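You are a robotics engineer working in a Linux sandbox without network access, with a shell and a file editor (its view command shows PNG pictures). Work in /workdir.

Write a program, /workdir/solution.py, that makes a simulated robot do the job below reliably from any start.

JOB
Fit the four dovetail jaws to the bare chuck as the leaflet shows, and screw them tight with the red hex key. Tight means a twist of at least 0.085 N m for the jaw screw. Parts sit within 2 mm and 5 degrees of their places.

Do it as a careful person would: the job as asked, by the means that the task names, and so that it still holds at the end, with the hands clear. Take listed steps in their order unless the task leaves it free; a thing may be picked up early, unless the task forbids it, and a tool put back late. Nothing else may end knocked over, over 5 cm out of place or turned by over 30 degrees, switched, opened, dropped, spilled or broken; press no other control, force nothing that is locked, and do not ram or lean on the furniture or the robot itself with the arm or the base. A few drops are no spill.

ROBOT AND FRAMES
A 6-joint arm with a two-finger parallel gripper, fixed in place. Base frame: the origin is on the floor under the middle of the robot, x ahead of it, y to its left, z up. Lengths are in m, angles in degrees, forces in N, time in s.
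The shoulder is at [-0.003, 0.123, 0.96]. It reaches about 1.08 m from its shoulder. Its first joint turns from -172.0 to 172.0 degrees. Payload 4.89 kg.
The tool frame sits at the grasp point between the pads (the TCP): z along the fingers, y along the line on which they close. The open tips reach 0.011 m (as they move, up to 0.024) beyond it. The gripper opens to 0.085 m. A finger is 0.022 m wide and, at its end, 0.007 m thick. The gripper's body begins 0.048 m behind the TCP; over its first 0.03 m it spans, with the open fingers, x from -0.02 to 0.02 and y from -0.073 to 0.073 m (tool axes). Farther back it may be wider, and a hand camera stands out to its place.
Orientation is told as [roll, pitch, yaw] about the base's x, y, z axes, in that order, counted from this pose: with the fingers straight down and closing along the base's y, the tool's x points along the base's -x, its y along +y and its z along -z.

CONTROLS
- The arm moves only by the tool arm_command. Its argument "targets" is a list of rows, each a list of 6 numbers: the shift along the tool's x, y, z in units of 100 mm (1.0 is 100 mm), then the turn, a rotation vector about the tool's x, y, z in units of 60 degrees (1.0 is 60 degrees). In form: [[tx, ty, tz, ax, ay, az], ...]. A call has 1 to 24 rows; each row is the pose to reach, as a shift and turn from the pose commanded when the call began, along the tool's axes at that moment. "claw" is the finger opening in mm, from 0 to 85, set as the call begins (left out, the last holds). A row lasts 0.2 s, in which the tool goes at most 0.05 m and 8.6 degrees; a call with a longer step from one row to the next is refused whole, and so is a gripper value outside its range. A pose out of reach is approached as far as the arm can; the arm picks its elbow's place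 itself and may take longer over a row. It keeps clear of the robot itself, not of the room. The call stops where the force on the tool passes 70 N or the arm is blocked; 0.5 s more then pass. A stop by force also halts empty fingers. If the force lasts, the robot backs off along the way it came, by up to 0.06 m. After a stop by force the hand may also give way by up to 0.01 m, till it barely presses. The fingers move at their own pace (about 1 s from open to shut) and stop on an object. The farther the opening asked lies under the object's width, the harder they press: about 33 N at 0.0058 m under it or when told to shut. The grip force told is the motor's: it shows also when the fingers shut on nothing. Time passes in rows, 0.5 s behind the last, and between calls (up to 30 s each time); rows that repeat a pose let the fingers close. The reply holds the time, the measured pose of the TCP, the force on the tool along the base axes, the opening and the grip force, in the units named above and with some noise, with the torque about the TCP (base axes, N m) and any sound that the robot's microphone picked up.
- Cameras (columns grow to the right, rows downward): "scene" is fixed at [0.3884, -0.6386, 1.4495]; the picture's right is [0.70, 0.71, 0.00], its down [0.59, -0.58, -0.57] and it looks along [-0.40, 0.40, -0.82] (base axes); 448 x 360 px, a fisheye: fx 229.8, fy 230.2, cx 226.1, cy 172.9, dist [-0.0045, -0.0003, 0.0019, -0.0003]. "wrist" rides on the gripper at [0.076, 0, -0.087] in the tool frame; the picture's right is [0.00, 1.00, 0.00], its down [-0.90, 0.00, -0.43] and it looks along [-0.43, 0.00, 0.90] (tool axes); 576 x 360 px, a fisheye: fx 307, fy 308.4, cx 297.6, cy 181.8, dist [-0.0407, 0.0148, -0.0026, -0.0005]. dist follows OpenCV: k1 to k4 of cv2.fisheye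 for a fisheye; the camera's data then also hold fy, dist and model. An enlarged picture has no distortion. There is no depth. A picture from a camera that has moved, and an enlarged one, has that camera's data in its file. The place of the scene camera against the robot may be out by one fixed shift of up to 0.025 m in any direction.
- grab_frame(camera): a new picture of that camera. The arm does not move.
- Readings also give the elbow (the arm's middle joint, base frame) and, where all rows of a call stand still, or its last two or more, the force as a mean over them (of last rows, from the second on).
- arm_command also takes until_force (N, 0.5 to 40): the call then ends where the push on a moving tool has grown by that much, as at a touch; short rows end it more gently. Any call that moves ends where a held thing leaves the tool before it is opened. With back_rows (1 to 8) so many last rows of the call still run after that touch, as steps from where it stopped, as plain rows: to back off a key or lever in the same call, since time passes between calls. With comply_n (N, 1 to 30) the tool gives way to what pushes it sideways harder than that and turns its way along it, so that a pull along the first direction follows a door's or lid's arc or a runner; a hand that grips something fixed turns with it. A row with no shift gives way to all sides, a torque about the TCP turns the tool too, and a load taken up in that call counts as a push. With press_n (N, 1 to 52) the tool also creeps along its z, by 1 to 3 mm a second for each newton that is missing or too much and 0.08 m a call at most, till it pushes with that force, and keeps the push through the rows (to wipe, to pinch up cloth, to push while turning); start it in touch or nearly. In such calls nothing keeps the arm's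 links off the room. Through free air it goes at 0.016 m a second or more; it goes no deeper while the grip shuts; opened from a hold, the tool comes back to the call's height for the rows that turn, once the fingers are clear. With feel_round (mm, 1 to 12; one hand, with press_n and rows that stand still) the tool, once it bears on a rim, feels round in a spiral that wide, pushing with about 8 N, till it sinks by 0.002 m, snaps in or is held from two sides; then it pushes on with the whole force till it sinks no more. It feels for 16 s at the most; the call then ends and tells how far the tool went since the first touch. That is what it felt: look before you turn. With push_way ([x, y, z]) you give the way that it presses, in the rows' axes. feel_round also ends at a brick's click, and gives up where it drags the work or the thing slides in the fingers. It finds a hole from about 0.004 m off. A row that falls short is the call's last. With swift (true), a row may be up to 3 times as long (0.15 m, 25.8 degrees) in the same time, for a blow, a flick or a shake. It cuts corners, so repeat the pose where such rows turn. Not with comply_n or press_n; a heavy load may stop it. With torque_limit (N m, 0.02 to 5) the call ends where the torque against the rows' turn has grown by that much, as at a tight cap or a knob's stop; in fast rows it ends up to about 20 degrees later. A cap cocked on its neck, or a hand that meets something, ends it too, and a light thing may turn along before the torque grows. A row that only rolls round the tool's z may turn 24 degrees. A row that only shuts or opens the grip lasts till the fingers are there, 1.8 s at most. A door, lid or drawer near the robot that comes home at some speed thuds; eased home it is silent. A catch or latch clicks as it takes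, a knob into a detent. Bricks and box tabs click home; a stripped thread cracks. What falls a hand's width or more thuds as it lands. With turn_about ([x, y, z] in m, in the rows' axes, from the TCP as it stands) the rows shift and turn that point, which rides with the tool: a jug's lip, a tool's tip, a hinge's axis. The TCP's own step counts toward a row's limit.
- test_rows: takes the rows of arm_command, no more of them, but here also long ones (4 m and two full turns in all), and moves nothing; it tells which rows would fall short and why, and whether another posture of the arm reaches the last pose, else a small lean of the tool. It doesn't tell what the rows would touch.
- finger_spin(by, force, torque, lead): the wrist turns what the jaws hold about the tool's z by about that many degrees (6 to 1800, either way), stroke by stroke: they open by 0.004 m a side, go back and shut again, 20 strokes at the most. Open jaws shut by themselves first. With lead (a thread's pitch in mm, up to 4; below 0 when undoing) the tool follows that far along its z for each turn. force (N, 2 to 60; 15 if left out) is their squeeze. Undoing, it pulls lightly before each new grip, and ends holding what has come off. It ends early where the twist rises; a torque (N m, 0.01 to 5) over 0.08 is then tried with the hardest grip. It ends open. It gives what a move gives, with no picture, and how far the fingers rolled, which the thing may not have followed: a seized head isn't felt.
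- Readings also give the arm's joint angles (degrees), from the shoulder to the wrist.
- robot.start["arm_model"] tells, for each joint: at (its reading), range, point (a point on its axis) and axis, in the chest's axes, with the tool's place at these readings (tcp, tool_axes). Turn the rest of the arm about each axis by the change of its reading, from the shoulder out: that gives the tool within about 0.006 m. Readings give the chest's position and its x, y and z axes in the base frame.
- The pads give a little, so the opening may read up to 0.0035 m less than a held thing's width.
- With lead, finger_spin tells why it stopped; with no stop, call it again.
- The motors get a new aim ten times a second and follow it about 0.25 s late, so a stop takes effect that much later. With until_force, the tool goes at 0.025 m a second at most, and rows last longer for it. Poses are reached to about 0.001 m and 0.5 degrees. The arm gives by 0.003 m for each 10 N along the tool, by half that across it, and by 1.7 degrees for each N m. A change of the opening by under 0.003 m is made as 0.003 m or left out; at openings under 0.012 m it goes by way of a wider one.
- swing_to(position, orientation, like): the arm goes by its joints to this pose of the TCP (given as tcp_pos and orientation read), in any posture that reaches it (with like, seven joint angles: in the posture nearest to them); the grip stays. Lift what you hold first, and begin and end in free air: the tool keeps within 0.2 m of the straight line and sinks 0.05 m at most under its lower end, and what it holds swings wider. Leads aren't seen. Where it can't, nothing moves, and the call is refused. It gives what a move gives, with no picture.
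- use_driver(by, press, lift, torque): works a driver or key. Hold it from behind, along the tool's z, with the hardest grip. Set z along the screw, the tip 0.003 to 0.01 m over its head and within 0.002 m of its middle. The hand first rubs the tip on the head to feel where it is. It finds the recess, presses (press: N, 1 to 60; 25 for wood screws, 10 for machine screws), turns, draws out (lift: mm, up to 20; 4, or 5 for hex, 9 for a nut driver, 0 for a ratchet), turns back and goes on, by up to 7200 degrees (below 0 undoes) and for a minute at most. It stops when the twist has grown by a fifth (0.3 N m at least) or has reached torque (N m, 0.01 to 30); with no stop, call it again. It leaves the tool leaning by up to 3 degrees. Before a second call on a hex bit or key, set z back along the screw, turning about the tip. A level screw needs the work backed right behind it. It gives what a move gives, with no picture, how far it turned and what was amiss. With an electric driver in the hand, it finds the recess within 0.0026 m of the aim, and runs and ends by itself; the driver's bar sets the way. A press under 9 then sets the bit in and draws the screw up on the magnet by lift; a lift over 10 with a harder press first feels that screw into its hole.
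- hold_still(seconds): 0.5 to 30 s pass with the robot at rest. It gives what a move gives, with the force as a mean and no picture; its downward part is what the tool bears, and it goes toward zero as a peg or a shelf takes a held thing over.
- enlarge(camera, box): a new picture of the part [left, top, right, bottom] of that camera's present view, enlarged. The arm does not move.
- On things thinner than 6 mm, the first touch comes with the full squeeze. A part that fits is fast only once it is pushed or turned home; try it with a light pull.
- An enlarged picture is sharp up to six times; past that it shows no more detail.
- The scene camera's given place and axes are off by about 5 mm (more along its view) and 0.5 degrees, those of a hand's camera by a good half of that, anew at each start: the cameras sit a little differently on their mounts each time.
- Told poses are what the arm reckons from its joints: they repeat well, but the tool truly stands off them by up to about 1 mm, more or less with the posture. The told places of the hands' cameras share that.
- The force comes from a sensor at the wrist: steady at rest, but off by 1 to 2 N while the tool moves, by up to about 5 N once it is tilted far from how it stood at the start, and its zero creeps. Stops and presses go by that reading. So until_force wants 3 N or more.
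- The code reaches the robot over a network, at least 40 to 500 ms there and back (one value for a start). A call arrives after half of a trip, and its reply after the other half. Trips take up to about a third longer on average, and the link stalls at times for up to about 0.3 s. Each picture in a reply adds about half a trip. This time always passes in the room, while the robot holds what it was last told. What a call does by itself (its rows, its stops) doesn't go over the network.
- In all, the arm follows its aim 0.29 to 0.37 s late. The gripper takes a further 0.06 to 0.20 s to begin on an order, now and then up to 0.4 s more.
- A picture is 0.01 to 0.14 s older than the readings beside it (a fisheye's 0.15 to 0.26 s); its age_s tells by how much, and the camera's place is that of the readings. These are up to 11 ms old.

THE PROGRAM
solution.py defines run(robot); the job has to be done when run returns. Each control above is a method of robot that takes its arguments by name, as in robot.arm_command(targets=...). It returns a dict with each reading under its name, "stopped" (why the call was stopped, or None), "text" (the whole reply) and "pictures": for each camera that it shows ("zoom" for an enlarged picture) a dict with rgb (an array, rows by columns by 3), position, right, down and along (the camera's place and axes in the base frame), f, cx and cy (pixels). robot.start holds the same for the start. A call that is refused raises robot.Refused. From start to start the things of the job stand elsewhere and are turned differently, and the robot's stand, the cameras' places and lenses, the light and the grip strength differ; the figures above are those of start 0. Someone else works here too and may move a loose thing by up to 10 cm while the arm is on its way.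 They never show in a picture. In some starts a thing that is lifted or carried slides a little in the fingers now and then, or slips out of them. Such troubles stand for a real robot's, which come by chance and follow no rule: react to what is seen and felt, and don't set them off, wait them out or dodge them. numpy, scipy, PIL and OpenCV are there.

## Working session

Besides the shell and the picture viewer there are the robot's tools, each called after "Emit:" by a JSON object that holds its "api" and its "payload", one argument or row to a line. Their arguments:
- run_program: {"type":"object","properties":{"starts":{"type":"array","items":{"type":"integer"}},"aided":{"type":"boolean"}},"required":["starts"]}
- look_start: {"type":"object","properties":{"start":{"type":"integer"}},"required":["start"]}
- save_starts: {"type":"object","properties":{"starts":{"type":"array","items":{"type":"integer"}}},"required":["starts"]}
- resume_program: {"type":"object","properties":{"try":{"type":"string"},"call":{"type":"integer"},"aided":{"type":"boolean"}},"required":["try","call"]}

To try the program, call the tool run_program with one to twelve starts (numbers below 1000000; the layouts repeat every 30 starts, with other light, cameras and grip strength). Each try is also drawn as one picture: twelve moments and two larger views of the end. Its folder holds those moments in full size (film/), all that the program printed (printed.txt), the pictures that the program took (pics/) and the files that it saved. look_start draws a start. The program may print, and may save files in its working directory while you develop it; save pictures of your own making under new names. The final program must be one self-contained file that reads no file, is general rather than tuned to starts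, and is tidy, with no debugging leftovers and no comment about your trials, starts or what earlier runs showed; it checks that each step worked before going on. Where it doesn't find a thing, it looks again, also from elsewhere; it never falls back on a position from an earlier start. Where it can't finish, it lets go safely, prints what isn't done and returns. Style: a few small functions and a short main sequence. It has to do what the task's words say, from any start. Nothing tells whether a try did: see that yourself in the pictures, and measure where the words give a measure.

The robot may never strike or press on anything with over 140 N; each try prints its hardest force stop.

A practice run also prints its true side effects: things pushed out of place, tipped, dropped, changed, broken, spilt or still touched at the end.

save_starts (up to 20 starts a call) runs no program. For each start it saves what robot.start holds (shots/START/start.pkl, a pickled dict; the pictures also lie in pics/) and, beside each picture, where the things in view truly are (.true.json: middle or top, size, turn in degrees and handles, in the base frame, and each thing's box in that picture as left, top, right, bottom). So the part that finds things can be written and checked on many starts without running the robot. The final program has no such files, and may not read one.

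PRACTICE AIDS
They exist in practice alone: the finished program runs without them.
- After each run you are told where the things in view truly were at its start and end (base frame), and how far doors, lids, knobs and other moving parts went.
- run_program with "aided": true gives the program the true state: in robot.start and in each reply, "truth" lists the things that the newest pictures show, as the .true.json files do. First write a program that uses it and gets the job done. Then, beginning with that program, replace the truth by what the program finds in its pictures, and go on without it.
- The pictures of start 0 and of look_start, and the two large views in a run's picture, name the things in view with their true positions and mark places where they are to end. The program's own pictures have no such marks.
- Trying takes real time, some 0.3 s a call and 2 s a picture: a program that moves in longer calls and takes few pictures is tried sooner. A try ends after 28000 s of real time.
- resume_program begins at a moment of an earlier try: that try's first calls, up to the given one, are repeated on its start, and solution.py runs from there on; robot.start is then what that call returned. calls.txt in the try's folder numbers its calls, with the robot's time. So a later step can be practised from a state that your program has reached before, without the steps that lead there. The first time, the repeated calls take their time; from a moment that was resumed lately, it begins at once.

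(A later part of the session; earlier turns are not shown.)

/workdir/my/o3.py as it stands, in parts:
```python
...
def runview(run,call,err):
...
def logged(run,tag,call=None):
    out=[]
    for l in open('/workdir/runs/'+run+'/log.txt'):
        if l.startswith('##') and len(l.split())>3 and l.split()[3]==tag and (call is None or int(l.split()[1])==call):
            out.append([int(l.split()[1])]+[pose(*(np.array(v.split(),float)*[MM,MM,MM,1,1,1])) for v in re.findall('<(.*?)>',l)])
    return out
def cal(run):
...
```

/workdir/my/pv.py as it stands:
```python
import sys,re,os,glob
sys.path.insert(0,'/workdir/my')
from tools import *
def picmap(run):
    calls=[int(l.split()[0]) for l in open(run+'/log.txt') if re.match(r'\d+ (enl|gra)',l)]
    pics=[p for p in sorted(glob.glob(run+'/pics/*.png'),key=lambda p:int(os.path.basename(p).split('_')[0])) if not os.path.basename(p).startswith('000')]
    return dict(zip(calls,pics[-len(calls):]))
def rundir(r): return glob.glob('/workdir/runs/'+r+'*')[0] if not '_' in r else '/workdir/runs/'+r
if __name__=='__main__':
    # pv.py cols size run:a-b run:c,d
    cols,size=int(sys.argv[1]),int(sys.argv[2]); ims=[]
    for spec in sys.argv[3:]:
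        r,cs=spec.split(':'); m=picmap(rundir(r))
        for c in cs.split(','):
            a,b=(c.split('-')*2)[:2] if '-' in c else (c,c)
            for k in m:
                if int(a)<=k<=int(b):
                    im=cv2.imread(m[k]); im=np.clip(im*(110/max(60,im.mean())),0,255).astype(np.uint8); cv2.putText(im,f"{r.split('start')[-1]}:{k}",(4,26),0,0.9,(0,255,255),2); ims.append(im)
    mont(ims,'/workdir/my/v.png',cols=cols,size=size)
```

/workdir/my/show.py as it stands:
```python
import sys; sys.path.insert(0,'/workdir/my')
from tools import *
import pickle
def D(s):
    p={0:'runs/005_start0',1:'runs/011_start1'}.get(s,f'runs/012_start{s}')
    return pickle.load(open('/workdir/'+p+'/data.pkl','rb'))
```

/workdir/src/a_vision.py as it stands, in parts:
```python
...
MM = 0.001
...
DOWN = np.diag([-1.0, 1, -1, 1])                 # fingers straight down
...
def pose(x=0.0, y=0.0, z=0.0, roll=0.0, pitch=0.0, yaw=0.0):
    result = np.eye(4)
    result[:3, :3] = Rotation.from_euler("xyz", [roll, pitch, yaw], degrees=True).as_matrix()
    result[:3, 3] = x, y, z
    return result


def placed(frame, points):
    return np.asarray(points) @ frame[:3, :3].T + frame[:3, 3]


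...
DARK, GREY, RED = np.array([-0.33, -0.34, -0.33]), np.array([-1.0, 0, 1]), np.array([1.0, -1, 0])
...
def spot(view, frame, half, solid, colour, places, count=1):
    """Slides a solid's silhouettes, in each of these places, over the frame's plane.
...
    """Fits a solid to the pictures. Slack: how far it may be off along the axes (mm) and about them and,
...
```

View /workdir/my/v.png

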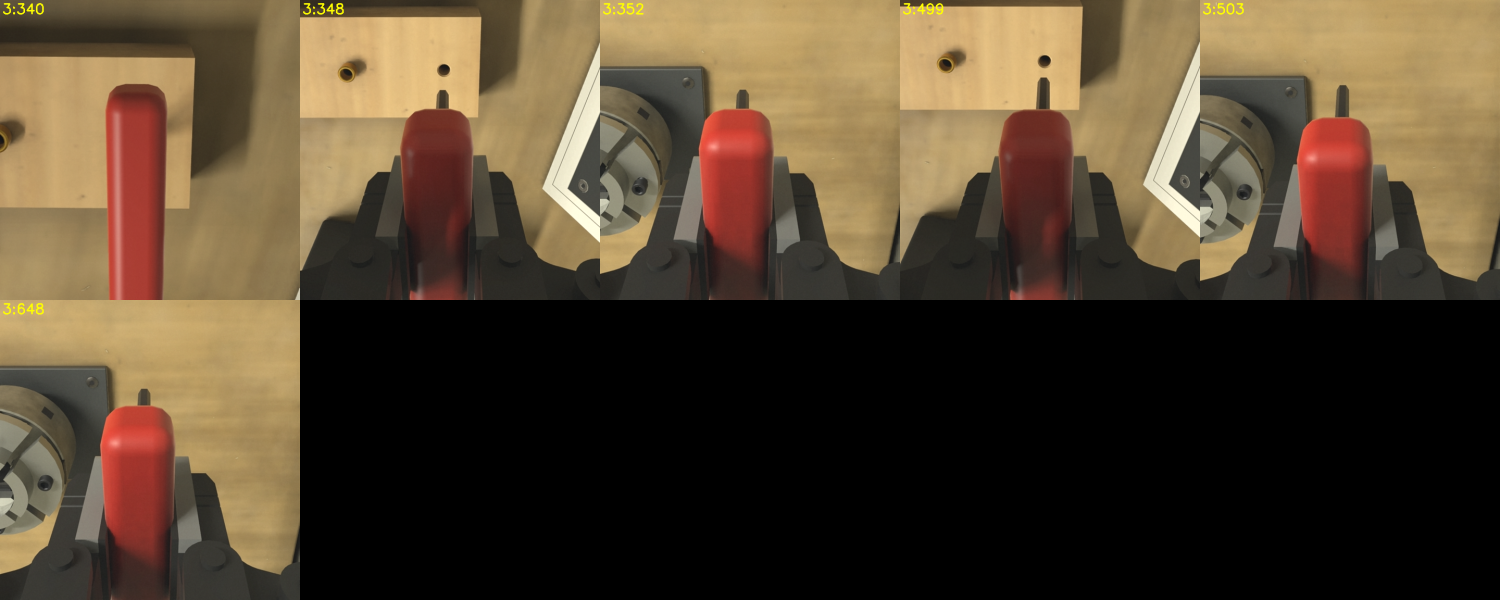

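```bash
cd /workdir/my && cat > t19.py <<'E'
from o3 import *
from multiprocessing import Pool
S=SCREW_SHAPE
def rd(R):
    out=[]
    for l in open('/workdir/runs/'+R+'/log.txt'):
        if 'read screw' in l: out.append((int(l.split()[1]),pose(*(np.array(re.findall('<(.*?)>',l)[0].split(),float)*[MM,MM,MM,1,1,1]))))
    return out
sets={'true':[],'empty':[],'held':[],'in':[],'hole':[]}
for R in ('018_start3','018_start7'):
    ch,err=cal(R)
    for c,p in rd(R)[:14]: sets['empty' if R=='018_start7' and c>320 else 'true'].append((runview(R,c,err),p))
for s in (0,5,9,13):
    R=f'014_start{s}'; ch,err=cal(R); RS=logged(R,'read_screw'); HS=logged(R,'held_screw')
    for k,yaw in enumerate((-90,90,0,180)):
        sets['true'].append((runview(R,RS[2*k][0],err),RS[2*k][1]))
        for c2,_ in HS[2*k:2*k+2]:
            v=runview(R,c2,err); sets['held'].append((v,v.tool@inv(pose(.005,0,.019,yaw=0 if k==2 else 180)@DOWN)))
        g=ch@pose(z=-.003,yaw=yaw)@pose(.039,0,.021)
        sets['in'].append((runview(R,RS[2*k+1][0],err),g)); sets['hole'].append((runview(R,logged(R,'seated')[4+k][0],err),g))
def go(col):
    col=np.array(col); o=str(col)
    for k,L in sets.items():
        r=[]
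        for v,p in L:
            sc=0
            if k in('true','empty'):
                c=pose(*placed(p,S.middle)); sc,p=spot(v,c,.012,S,col,[inv(c)@p])[0]
            r.append((sc,refine([v],S,p,(3,.5,3,.5,4) if k=='held' else (2,2,1*(k in('in','hole'))),axes=v.tool,colour=col).share))
        r=np.array(r); o+=f'\n   {k} score {r[:,0].min():.2f}-{r[:,0].max():.2f} share {np.percentile(r[:,1],[0,20,50,100])}'
    return o
if __name__=='__main__':
    with Pool(2) as P: print('\n'.join(P.map(go,[DARK,(-1,0,0),(-1.2,0,.4),(-1.5,0,.8)])))
E
export OMP_NUM_THREADS=1 OPENBLAS_NUM_THREADS=1; python3 t19.py
```

```text
[-0.33 -0.34 -0.33]
   true score 0.76-0.81 share [0.8  0.83 0.85 0.89]
   empty score 0.64-0.73 share [0.47 0.49 0.57 0.71]
   held score 0.00-0.00 share [0.59 0.7  0.8  0.98]
   in score 0.00-0.00 share [0.56 0.61 0.66 0.8 ]
   hole score 0.00-0.00 share [0.16 0.18 0.2  0.34]
[-1  0  0]
   true score 0.76-0.82 share [0.75 0.78 0.8  0.89]
   empty score 0.56-0.66 share [0.44 0.46 0.61 0.73]
   held score 0.00-0.00 share [0.61 0.68 0.8  0.98]
   in score 0.00-0.00 share [0.58 0.61 0.67 0.77]
   hole score 0.00-0.00 share [0.15 0.18 0.21 0.37]
[-1.2  0.   0.4]
   true score 0.72-0.82 share [0.73 0.77 0.79 0.82]
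   empty score 0.45-0.53 share [0.45 0.47 0.51 0.56]
   held score 0.00-0.00 share [0.61 0.69 0.77 0.95]
   in score 0.00-0.00 share [0.58 0.61 0.67 0.77]
   hole score 0.00-0.00 share [0.16 0.18 0.2  0.3 ]
[-1.5  0.   0.8]
   true score 0.67-0.82 share [0.61 0.75 0.77 0.82]
   empty score 0.34-0.41 share [0.06 0.11 0.28 0.56]
   held score 0.00-0.00 share [0.61 0.68 0.78 0.94]
   in score 0.00-0.00 share [0.56 0.61 0.67 0.78]
   hole score 0.00-0.00 share [0.16 0.18 0.21 0.32]
```

```bash
cd /workdir; cat src/a_vision.py
```

```text
"""Fits the four dovetail jaws to the chuck, sets their screws and tightens them with the red hex key.

Poses are 4 x 4 matrices in the base frame; lengths are in m and angles in degrees.
"""
import itertools
from collections import namedtuple

import cv2
import numpy as np
from numpy.linalg import inv, norm
from scipy.ndimage import gaussian_filter1d
from scipy.optimize import least_squares
from scipy.spatial.distance import cdist
from scipy.spatial.transform import Rotation
from scipy.stats import theilslopes

MM = 0.001
BENCH_Z, RACK_Z, SLIDE_Z = 0.740, 0.770, 0.818   # heights of top faces
CAMERA = (0.076, 0, -0.087)                      # in the tool frame
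DOWN = np.diag([-1.0, 1, -1, 1])                 # fingers straight down
LOOK = 0.09                                      # a last look is taken from this far back
Fit = namedtuple("Fit", "pose share camera_error")
Grasp = namedtuple("Grasp", "pose opening width cost direct")
Part = namedtuple("Part", "name solid mark colour outline grasps")
Thing = namedtuple("Thing", "part pose")


class Mishap(Exception):
    """A step did not go as it should."""


# ---------------------------------------------------------------- geometry

def pose(x=0.0, y=0.0, z=0.0, roll=0.0, pitch=0.0, yaw=0.0):
    result = np.eye(4)
    result[:3, :3] = Rotation.from_euler("xyz", [roll, pitch, yaw], degrees=True).as_matrix()
    result[:3, 3] = x, y, z
    return result


def placed(frame, points):
    return np.asarray(points) @ frame[:3, :3].T + frame[:3, 3]


def raised(frame, height):
    return pose(z=height) @ frame


def unit(vectors):
    return vectors / norm(vectors, axis=-1, keepdims=True)


def heading(vector):
    return np.degrees(np.arctan2(vector[1], vector[0]))


def wrapped(angle, period=360):
    return (angle + period / 2) % period - period / 2


def gap(a, b):
    return norm(a[:2, 3] - b[:2, 3])


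def distance(a, b):
    """How far apart two poses are, at the worst of a few points 0.05 m from the origin."""
    points = np.vstack([np.zeros(3), 0.05 * np.eye(3)])
    return norm(placed(a, points) - placed(b, points), axis=1).max()


def square(half, step):
    """A flat grid of points round the origin."""
    ticks = np.arange(-round(half / step), round(half / step) + 1) * step
    return np.stack(np.meshgrid(ticks, ticks, [0.0], indexing="ij"), -1)[:, :, 0]


# ---------------------------------------------------------------- shapes

class Solid:
    """A shape made of lofts, each a row of convex rings of corners (mm). It keeps its triangles
    and points along its edges, with each edge's direction and the normals of its two faces."""

    def __init__(self, *lofts, spacing=1.5):
        triangles, samples = [], []
        for loft in lofts:
            corners = np.reshape(loft, (-1, 3)) * MM
            rings = np.arange(len(corners)).reshape(len(loft), -1)
            walls = [[a[i - 1], a[i], b[i], b[i - 1]] for a, b in zip(rings, rings[1:]) for i in range(len(a))]
            normals = {}
            for face in [rings[0][::-1], rings[-1], *walls]:
                normal = unit(np.cross(corners[face], np.roll(corners[face], -1, 0)).sum(0))
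                normals.update({edge: normal for edge in zip(face, np.roll(face, -1))})
                triangles += [corners[[face[0], *pair]] for pair in zip(face[1:], face[2:])]
            for a, b in (edge for edge in normals if edge[0] < edge[1]):
                way = corners[b] - corners[a]
                count = max(1, round(norm(way) / MM / spacing))
                samples += [(corners[a] + way * (i + 0.5) / count, unit(way), normals[a, b], normals[b, a]) for i in range(count)]
        self.triangles, self.samples = np.array(triangles), np.array(samples)
        self.corners = np.unique(self.triangles.reshape(-1, 3), axis=0)
        self.middle, self.size = (self.corners.min(0) + self.corners.max(0)) / 2, np.ptp(self.corners, axis=0).max()

    def edges(self, eye, creases):
        """The edge points in sight from the eye, their directions, and the way across them and outward."""
        points, ways, left, right = np.moveaxis(self.samples, 1, 0)
        facing = np.sign(np.sum(left * (eye - points), 1))
        shown = (facing * np.sum(right * (eye - points), 1) < 0) | creases & (np.sum(left * right, 1) < 0.7)
        points, ways = points[shown], (ways * facing[:, None])[shown]
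        weights = (points - eye) @ inv(self.triangles - eye + 1e-9 * np.eye(3))
        shown = ~((weights > 1e-6).all(2) & (weights.sum(2) > 1.002)).any(0) & (norm(np.cross(ways, unit(eye - points)), axis=1) > 0.3)
        return points[shown], ways[shown], unit(np.cross(ways, eye - points))[shown]

    def shadow(self, place, sight, step, size):
        """Its silhouette on a square grid in the plane z = 0, seen along that line of sight."""
        points = placed(place, self.triangles)
        flat = (points - points[..., 2:] * sight / sight[2])[..., 1::-1] / step + size // 2
        picture = np.zeros((size, size), np.uint8)
        for triangle in np.int32(flat * 16):
            cv2.fillConvexPoly(picture, triangle, 1, shift=4)
        return picture


def ring(radius, z, x=0.0, angles=range(0, 360, 20)):
    return [(x + radius * np.cos(a), radius * np.sin(a), z) for a in np.radians(angles)]


def prism(corners, bottom, top):
    return [[(x, y, z) for x, y, *_ in corners] for z in (bottom, top)]


def handle_loft():
    """A bar of 71 x 16 x 16 mm with rounded edges."""
    corners = np.array(ring(1, 0, 0, [quarter + angle for quarter in range(0, 360, 90) for angle in (1, 30, 60, 89)]))[:, :2]
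    return [[(side * (31.5 + 4.1 * np.sin(bend)), y, z - 8) for y, z in 3.9 * np.sign(corners) + 4.1 * np.cos(bend) * corners]
            for side in (-1, 1) for bend in np.radians((0, 30, 60, 85)[::side])]


# A jaw's origin lies under it, on the axis of the chuck that it is fitted to; x points outward.
# The origins of the chuck, a screw and the key lie in the middle of their tops.
SLIDES = Solid(*(placed(pose(yaw=yaw), loft) for yaw in (0, 90, 180, 270) for loft in (
    prism([(13, -9), (46, -9), (46, 9), (13, 9)], -5, 0), [ring(2.7, 0.05, 39, range(0, 360, 45))])), [ring(11, -5)], spacing=3)
SPAN = np.linspace(-43, 43, 9)
JAW_SHAPE = Solid(prism(ring(47.1, 0, 2.8, SPAN) + ring(17, 0, 2.8, (43, -43)), 3, 11.5),
                  *(prism([(19, 9.5 * side), (47.6, 9.5 * side), (38, 27.6 * side)], 0, 3) for side in (1, -1)),
                  np.swapaxes([ring(radius, z, 2.8, SPAN) for radius, z in ((22.6, 11.5), (27.2, 11.5), (27.6, 27.5), (18.3, 27.5))], 0, 1),
                  *([ring(radius, z, x, range(0, 360, 30))] for radius, z, x in ((3.25, 11.55, 39), (3.7, 2.95, 39), (3.7, 2.95, 25))))
SCREW_SHAPE = Solid([ring(radius, z) for radius, z in ((2.4, -18), (2.95, -17.3), (2.95, -6), (4.85, -6), (4.85, -0.6), (4.3, 0))], spacing=1)
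KEY_SHAPE = Solid(handle_loft(), [ring(5.1, -38), ring(8, -16)], prism(ring(2.8, 0, 0, range(30, 390, 60)), -106, -38))
HANDLE = Solid(handle_loft(), [ring(5.1, -38), ring(8, -16)])
KEY_HOLE = Solid([ring(3.2, 0)])


# ---------------------------------------------------------------- seeing

# Weights on the logarithms of red, green and blue.
DARK, GREY, RED = np.array([-0.33, -0.34, -0.33]), np.array([-1.0, 0, 1]), np.array([1.0, -1, 0])


class View:
    """A picture of the wrist camera; error is how the camera truly sits on its mount."""

    def __init__(self, picture, tool, opening, error):
        self.lens, self.tool, self.opening = picture, tool, opening
        self.image = np.log(cv2.GaussianBlur(picture["rgb"].astype(np.float32), (0, 0), 0.8) + 10)
        self.mount(error)

    def mount(self, error):
        self.pose = self.tool @ pose(*CAMERA) @ error
        self.pose[:3, :3] = self.pose[:3, :3] @ self.tool[:3, :3].T @ np.transpose([self.lens[key] for key in ("right", "down", "along")])

    def unhidden(self, points):
        """Which of these points lie in the picture and not behind the hand."""
        u, v = pixels(self.lens, placed(inv(self.pose), points))
        height, width = self.image.shape[:2]
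        x, y, z = np.moveaxis(placed(inv(self.tool), points) - CAMERA, -1, 0) / MM
        x, z = np.maximum(-x, 1e-3), np.maximum(z, 1e-3)
        tips = np.interp(self.opening, (20, 40, 85), (113, 111, 100))
        enters, leaves = 63 / x, np.minimum(np.minimum(88 / x, tips / z), 1)
        hidden = (enters < leaves) & (abs(y) * leaves > self.opening / 2 + 0.6) | (z < 0.8 * x)
        return (u > 0) & (u < width - 1) & (v > 0) & (v < height - 1) & ~hidden

    def colours(self, points):
        """Log colours at a 2-D array of points."""
        u, v = pixels(self.lens, placed(inv(self.pose), points))
        return cv2.remap(self.image, np.float32(u), np.float32(v), cv2.INTER_LINEAR, None, cv2.BORDER_REPLICATE)


def pixels(lens, points):
    x, y, z = np.moveaxis(points, -1, 0)
    scale = 1 / np.maximum(z, 1e-6)
    if lens.get("model") == "fisheye":
        radius = np.hypot(x, y) + 1e-9
        angle = np.arctan2(radius, z)
        scale = angle * np.polyval([*lens["dist"][::-1], 1], angle ** 2) / radius
    return lens["cx"] + lens["f"] * x * scale, lens["cy"] + lens.get("fy", lens["f"]) * y * scale


def spot(view, frame, half, solid, colour, places, count=1):
    """Slides a solid's silhouettes, in each of these places, over the frame's plane.
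    Gives the best matches as (correlation, pose)."""
    step, sight = solid.size / (40 if half < 0.1 else 22), -placed(inv(frame), view.pose[:3, 3])
    grid, size, scores = square(half + solid.size, step), 2 * round(solid.size / step) + 1, []
    image, seen = np.float32(view.colours(placed(frame, grid)) @ colour), np.float32(view.unhidden(placed(frame, grid)))
    for place in places:
        inside = solid.shadow(place, sight, step, size)
        mask = np.float32(cv2.distanceTransform(1 - inside, cv2.DIST_L2, 3) < size / 12)
        mask /= mask.sum()
        share = np.sum(mask * inside)
        mean, power, cover, match = (cv2.filter2D(layer, -1, np.float32(kernel)) for layer, kernel in (
            (image, mask), (image ** 2, mask), (seen, mask), (image, mask * (inside - share) / np.sqrt(share - share ** 2))))
        scores.append(match / np.sqrt(abs(power - mean ** 2) + 0.06 ** 2) * (cover > 0.8))
    best, found = np.max(scores, 0) * (abs(grid).max(2) < half), []
    for _ in range(count):
        at = np.unravel_index(best.argmax(), best.shape)
        found.append((best[at], frame @ pose(*grid[at]) @ places[np.argmax([score[at] for score in scores])]))
        best[norm(grid - grid[at], axis=-1) < solid.size / 2] = 0
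    return found


def turned(place, angles):
    return [pose(yaw=angle) @ place for angle in angles]


def trace(view, thing, solid, colour, reach):
    """Searches across a solid's edges. Gives their points and directions, the camera's rays to the
    edges found, and how many were looked for. With a colour, only the silhouette counts."""
    points, ways, normals = solid.edges(placed(inv(thing), view.pose[:3, 3]), colour is None)
    across = np.arange(-reach, reach, 0.05 * MM)
    lines = placed(thing, points[:, None] + across[:, None] * normals[:, None])
    slope = gaussian_filter1d(view.colours(lines), 2.5, axis=1, order=1) * 8
    strength = norm(slope @ np.transpose([DARK, 1.5 * GREY, RED]), axis=2) if colour is None else -slope @ colour
    at = (strength * np.exp(-0.5 * (across / reach) ** 2)).argmax(1)
    seen = view.unhidden(placed(thing, points))
    good = seen & (strength.max(1) > 0.04)
    return points[good], ways[good], placed(inv(view.pose), lines[np.arange(len(at)), at][good]), seen.sum()


def refine(views, solid, guess, slack, reaches=None, axes=np.eye(4), colour=None):
    """Fits a solid to the pictures. Slack: how far it may be off along the axes (mm) and about them and,
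    with six more, the camera. Gives the pose, the share of its edges that were found and the camera's error."""
    slack = np.pad(slack, (0, 12 - len(slack))) * np.tile([MM, MM, MM, 1, 1, 1], 2)
    pivot = pose(*placed(guess, solid.middle) - axes[:3, 3]) @ axes

    def state(free):
        values = slack.copy()
        values[slack > 0] *= free
        error = pose(*values[6:])
        for view in views if slack[6] else ():
            view.mount(error)
        return pivot @ pose(*values[:6]) @ inv(pivot) @ guess, error

    def misses(free):
        thing, result = state(free)[0], []
        for view, (points, ways, rays, _) in zip(views, found):
            camera = inv(thing) @ view.pose
            result.append(np.sum((points - camera[:3, 3]) * unit(np.cross(rays @ camera[:3, :3].T, ways)), 1) / MM)
        return np.concatenate(result)

    free = np.zeros(np.count_nonzero(slack))
    for reach in reaches or (4, 3, 2, 1.3, 0.8)[2 * (solid.size < 0.03):]:
        thing = state(free)[0]
        found = [trace(view, thing, solid, colour, reach * MM) for view in views]
        free = least_squares(lambda f: np.append(reach / 2 * np.arctan(misses(f) * 2 / reach), f), free, xtol=1e-3, ftol=1e-3).x
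    thing, error = state(free)
    return Fit(thing, np.sum(abs(misses(free)) < 0.35) / max(10, sum(result[3] for result in found)), error)
```

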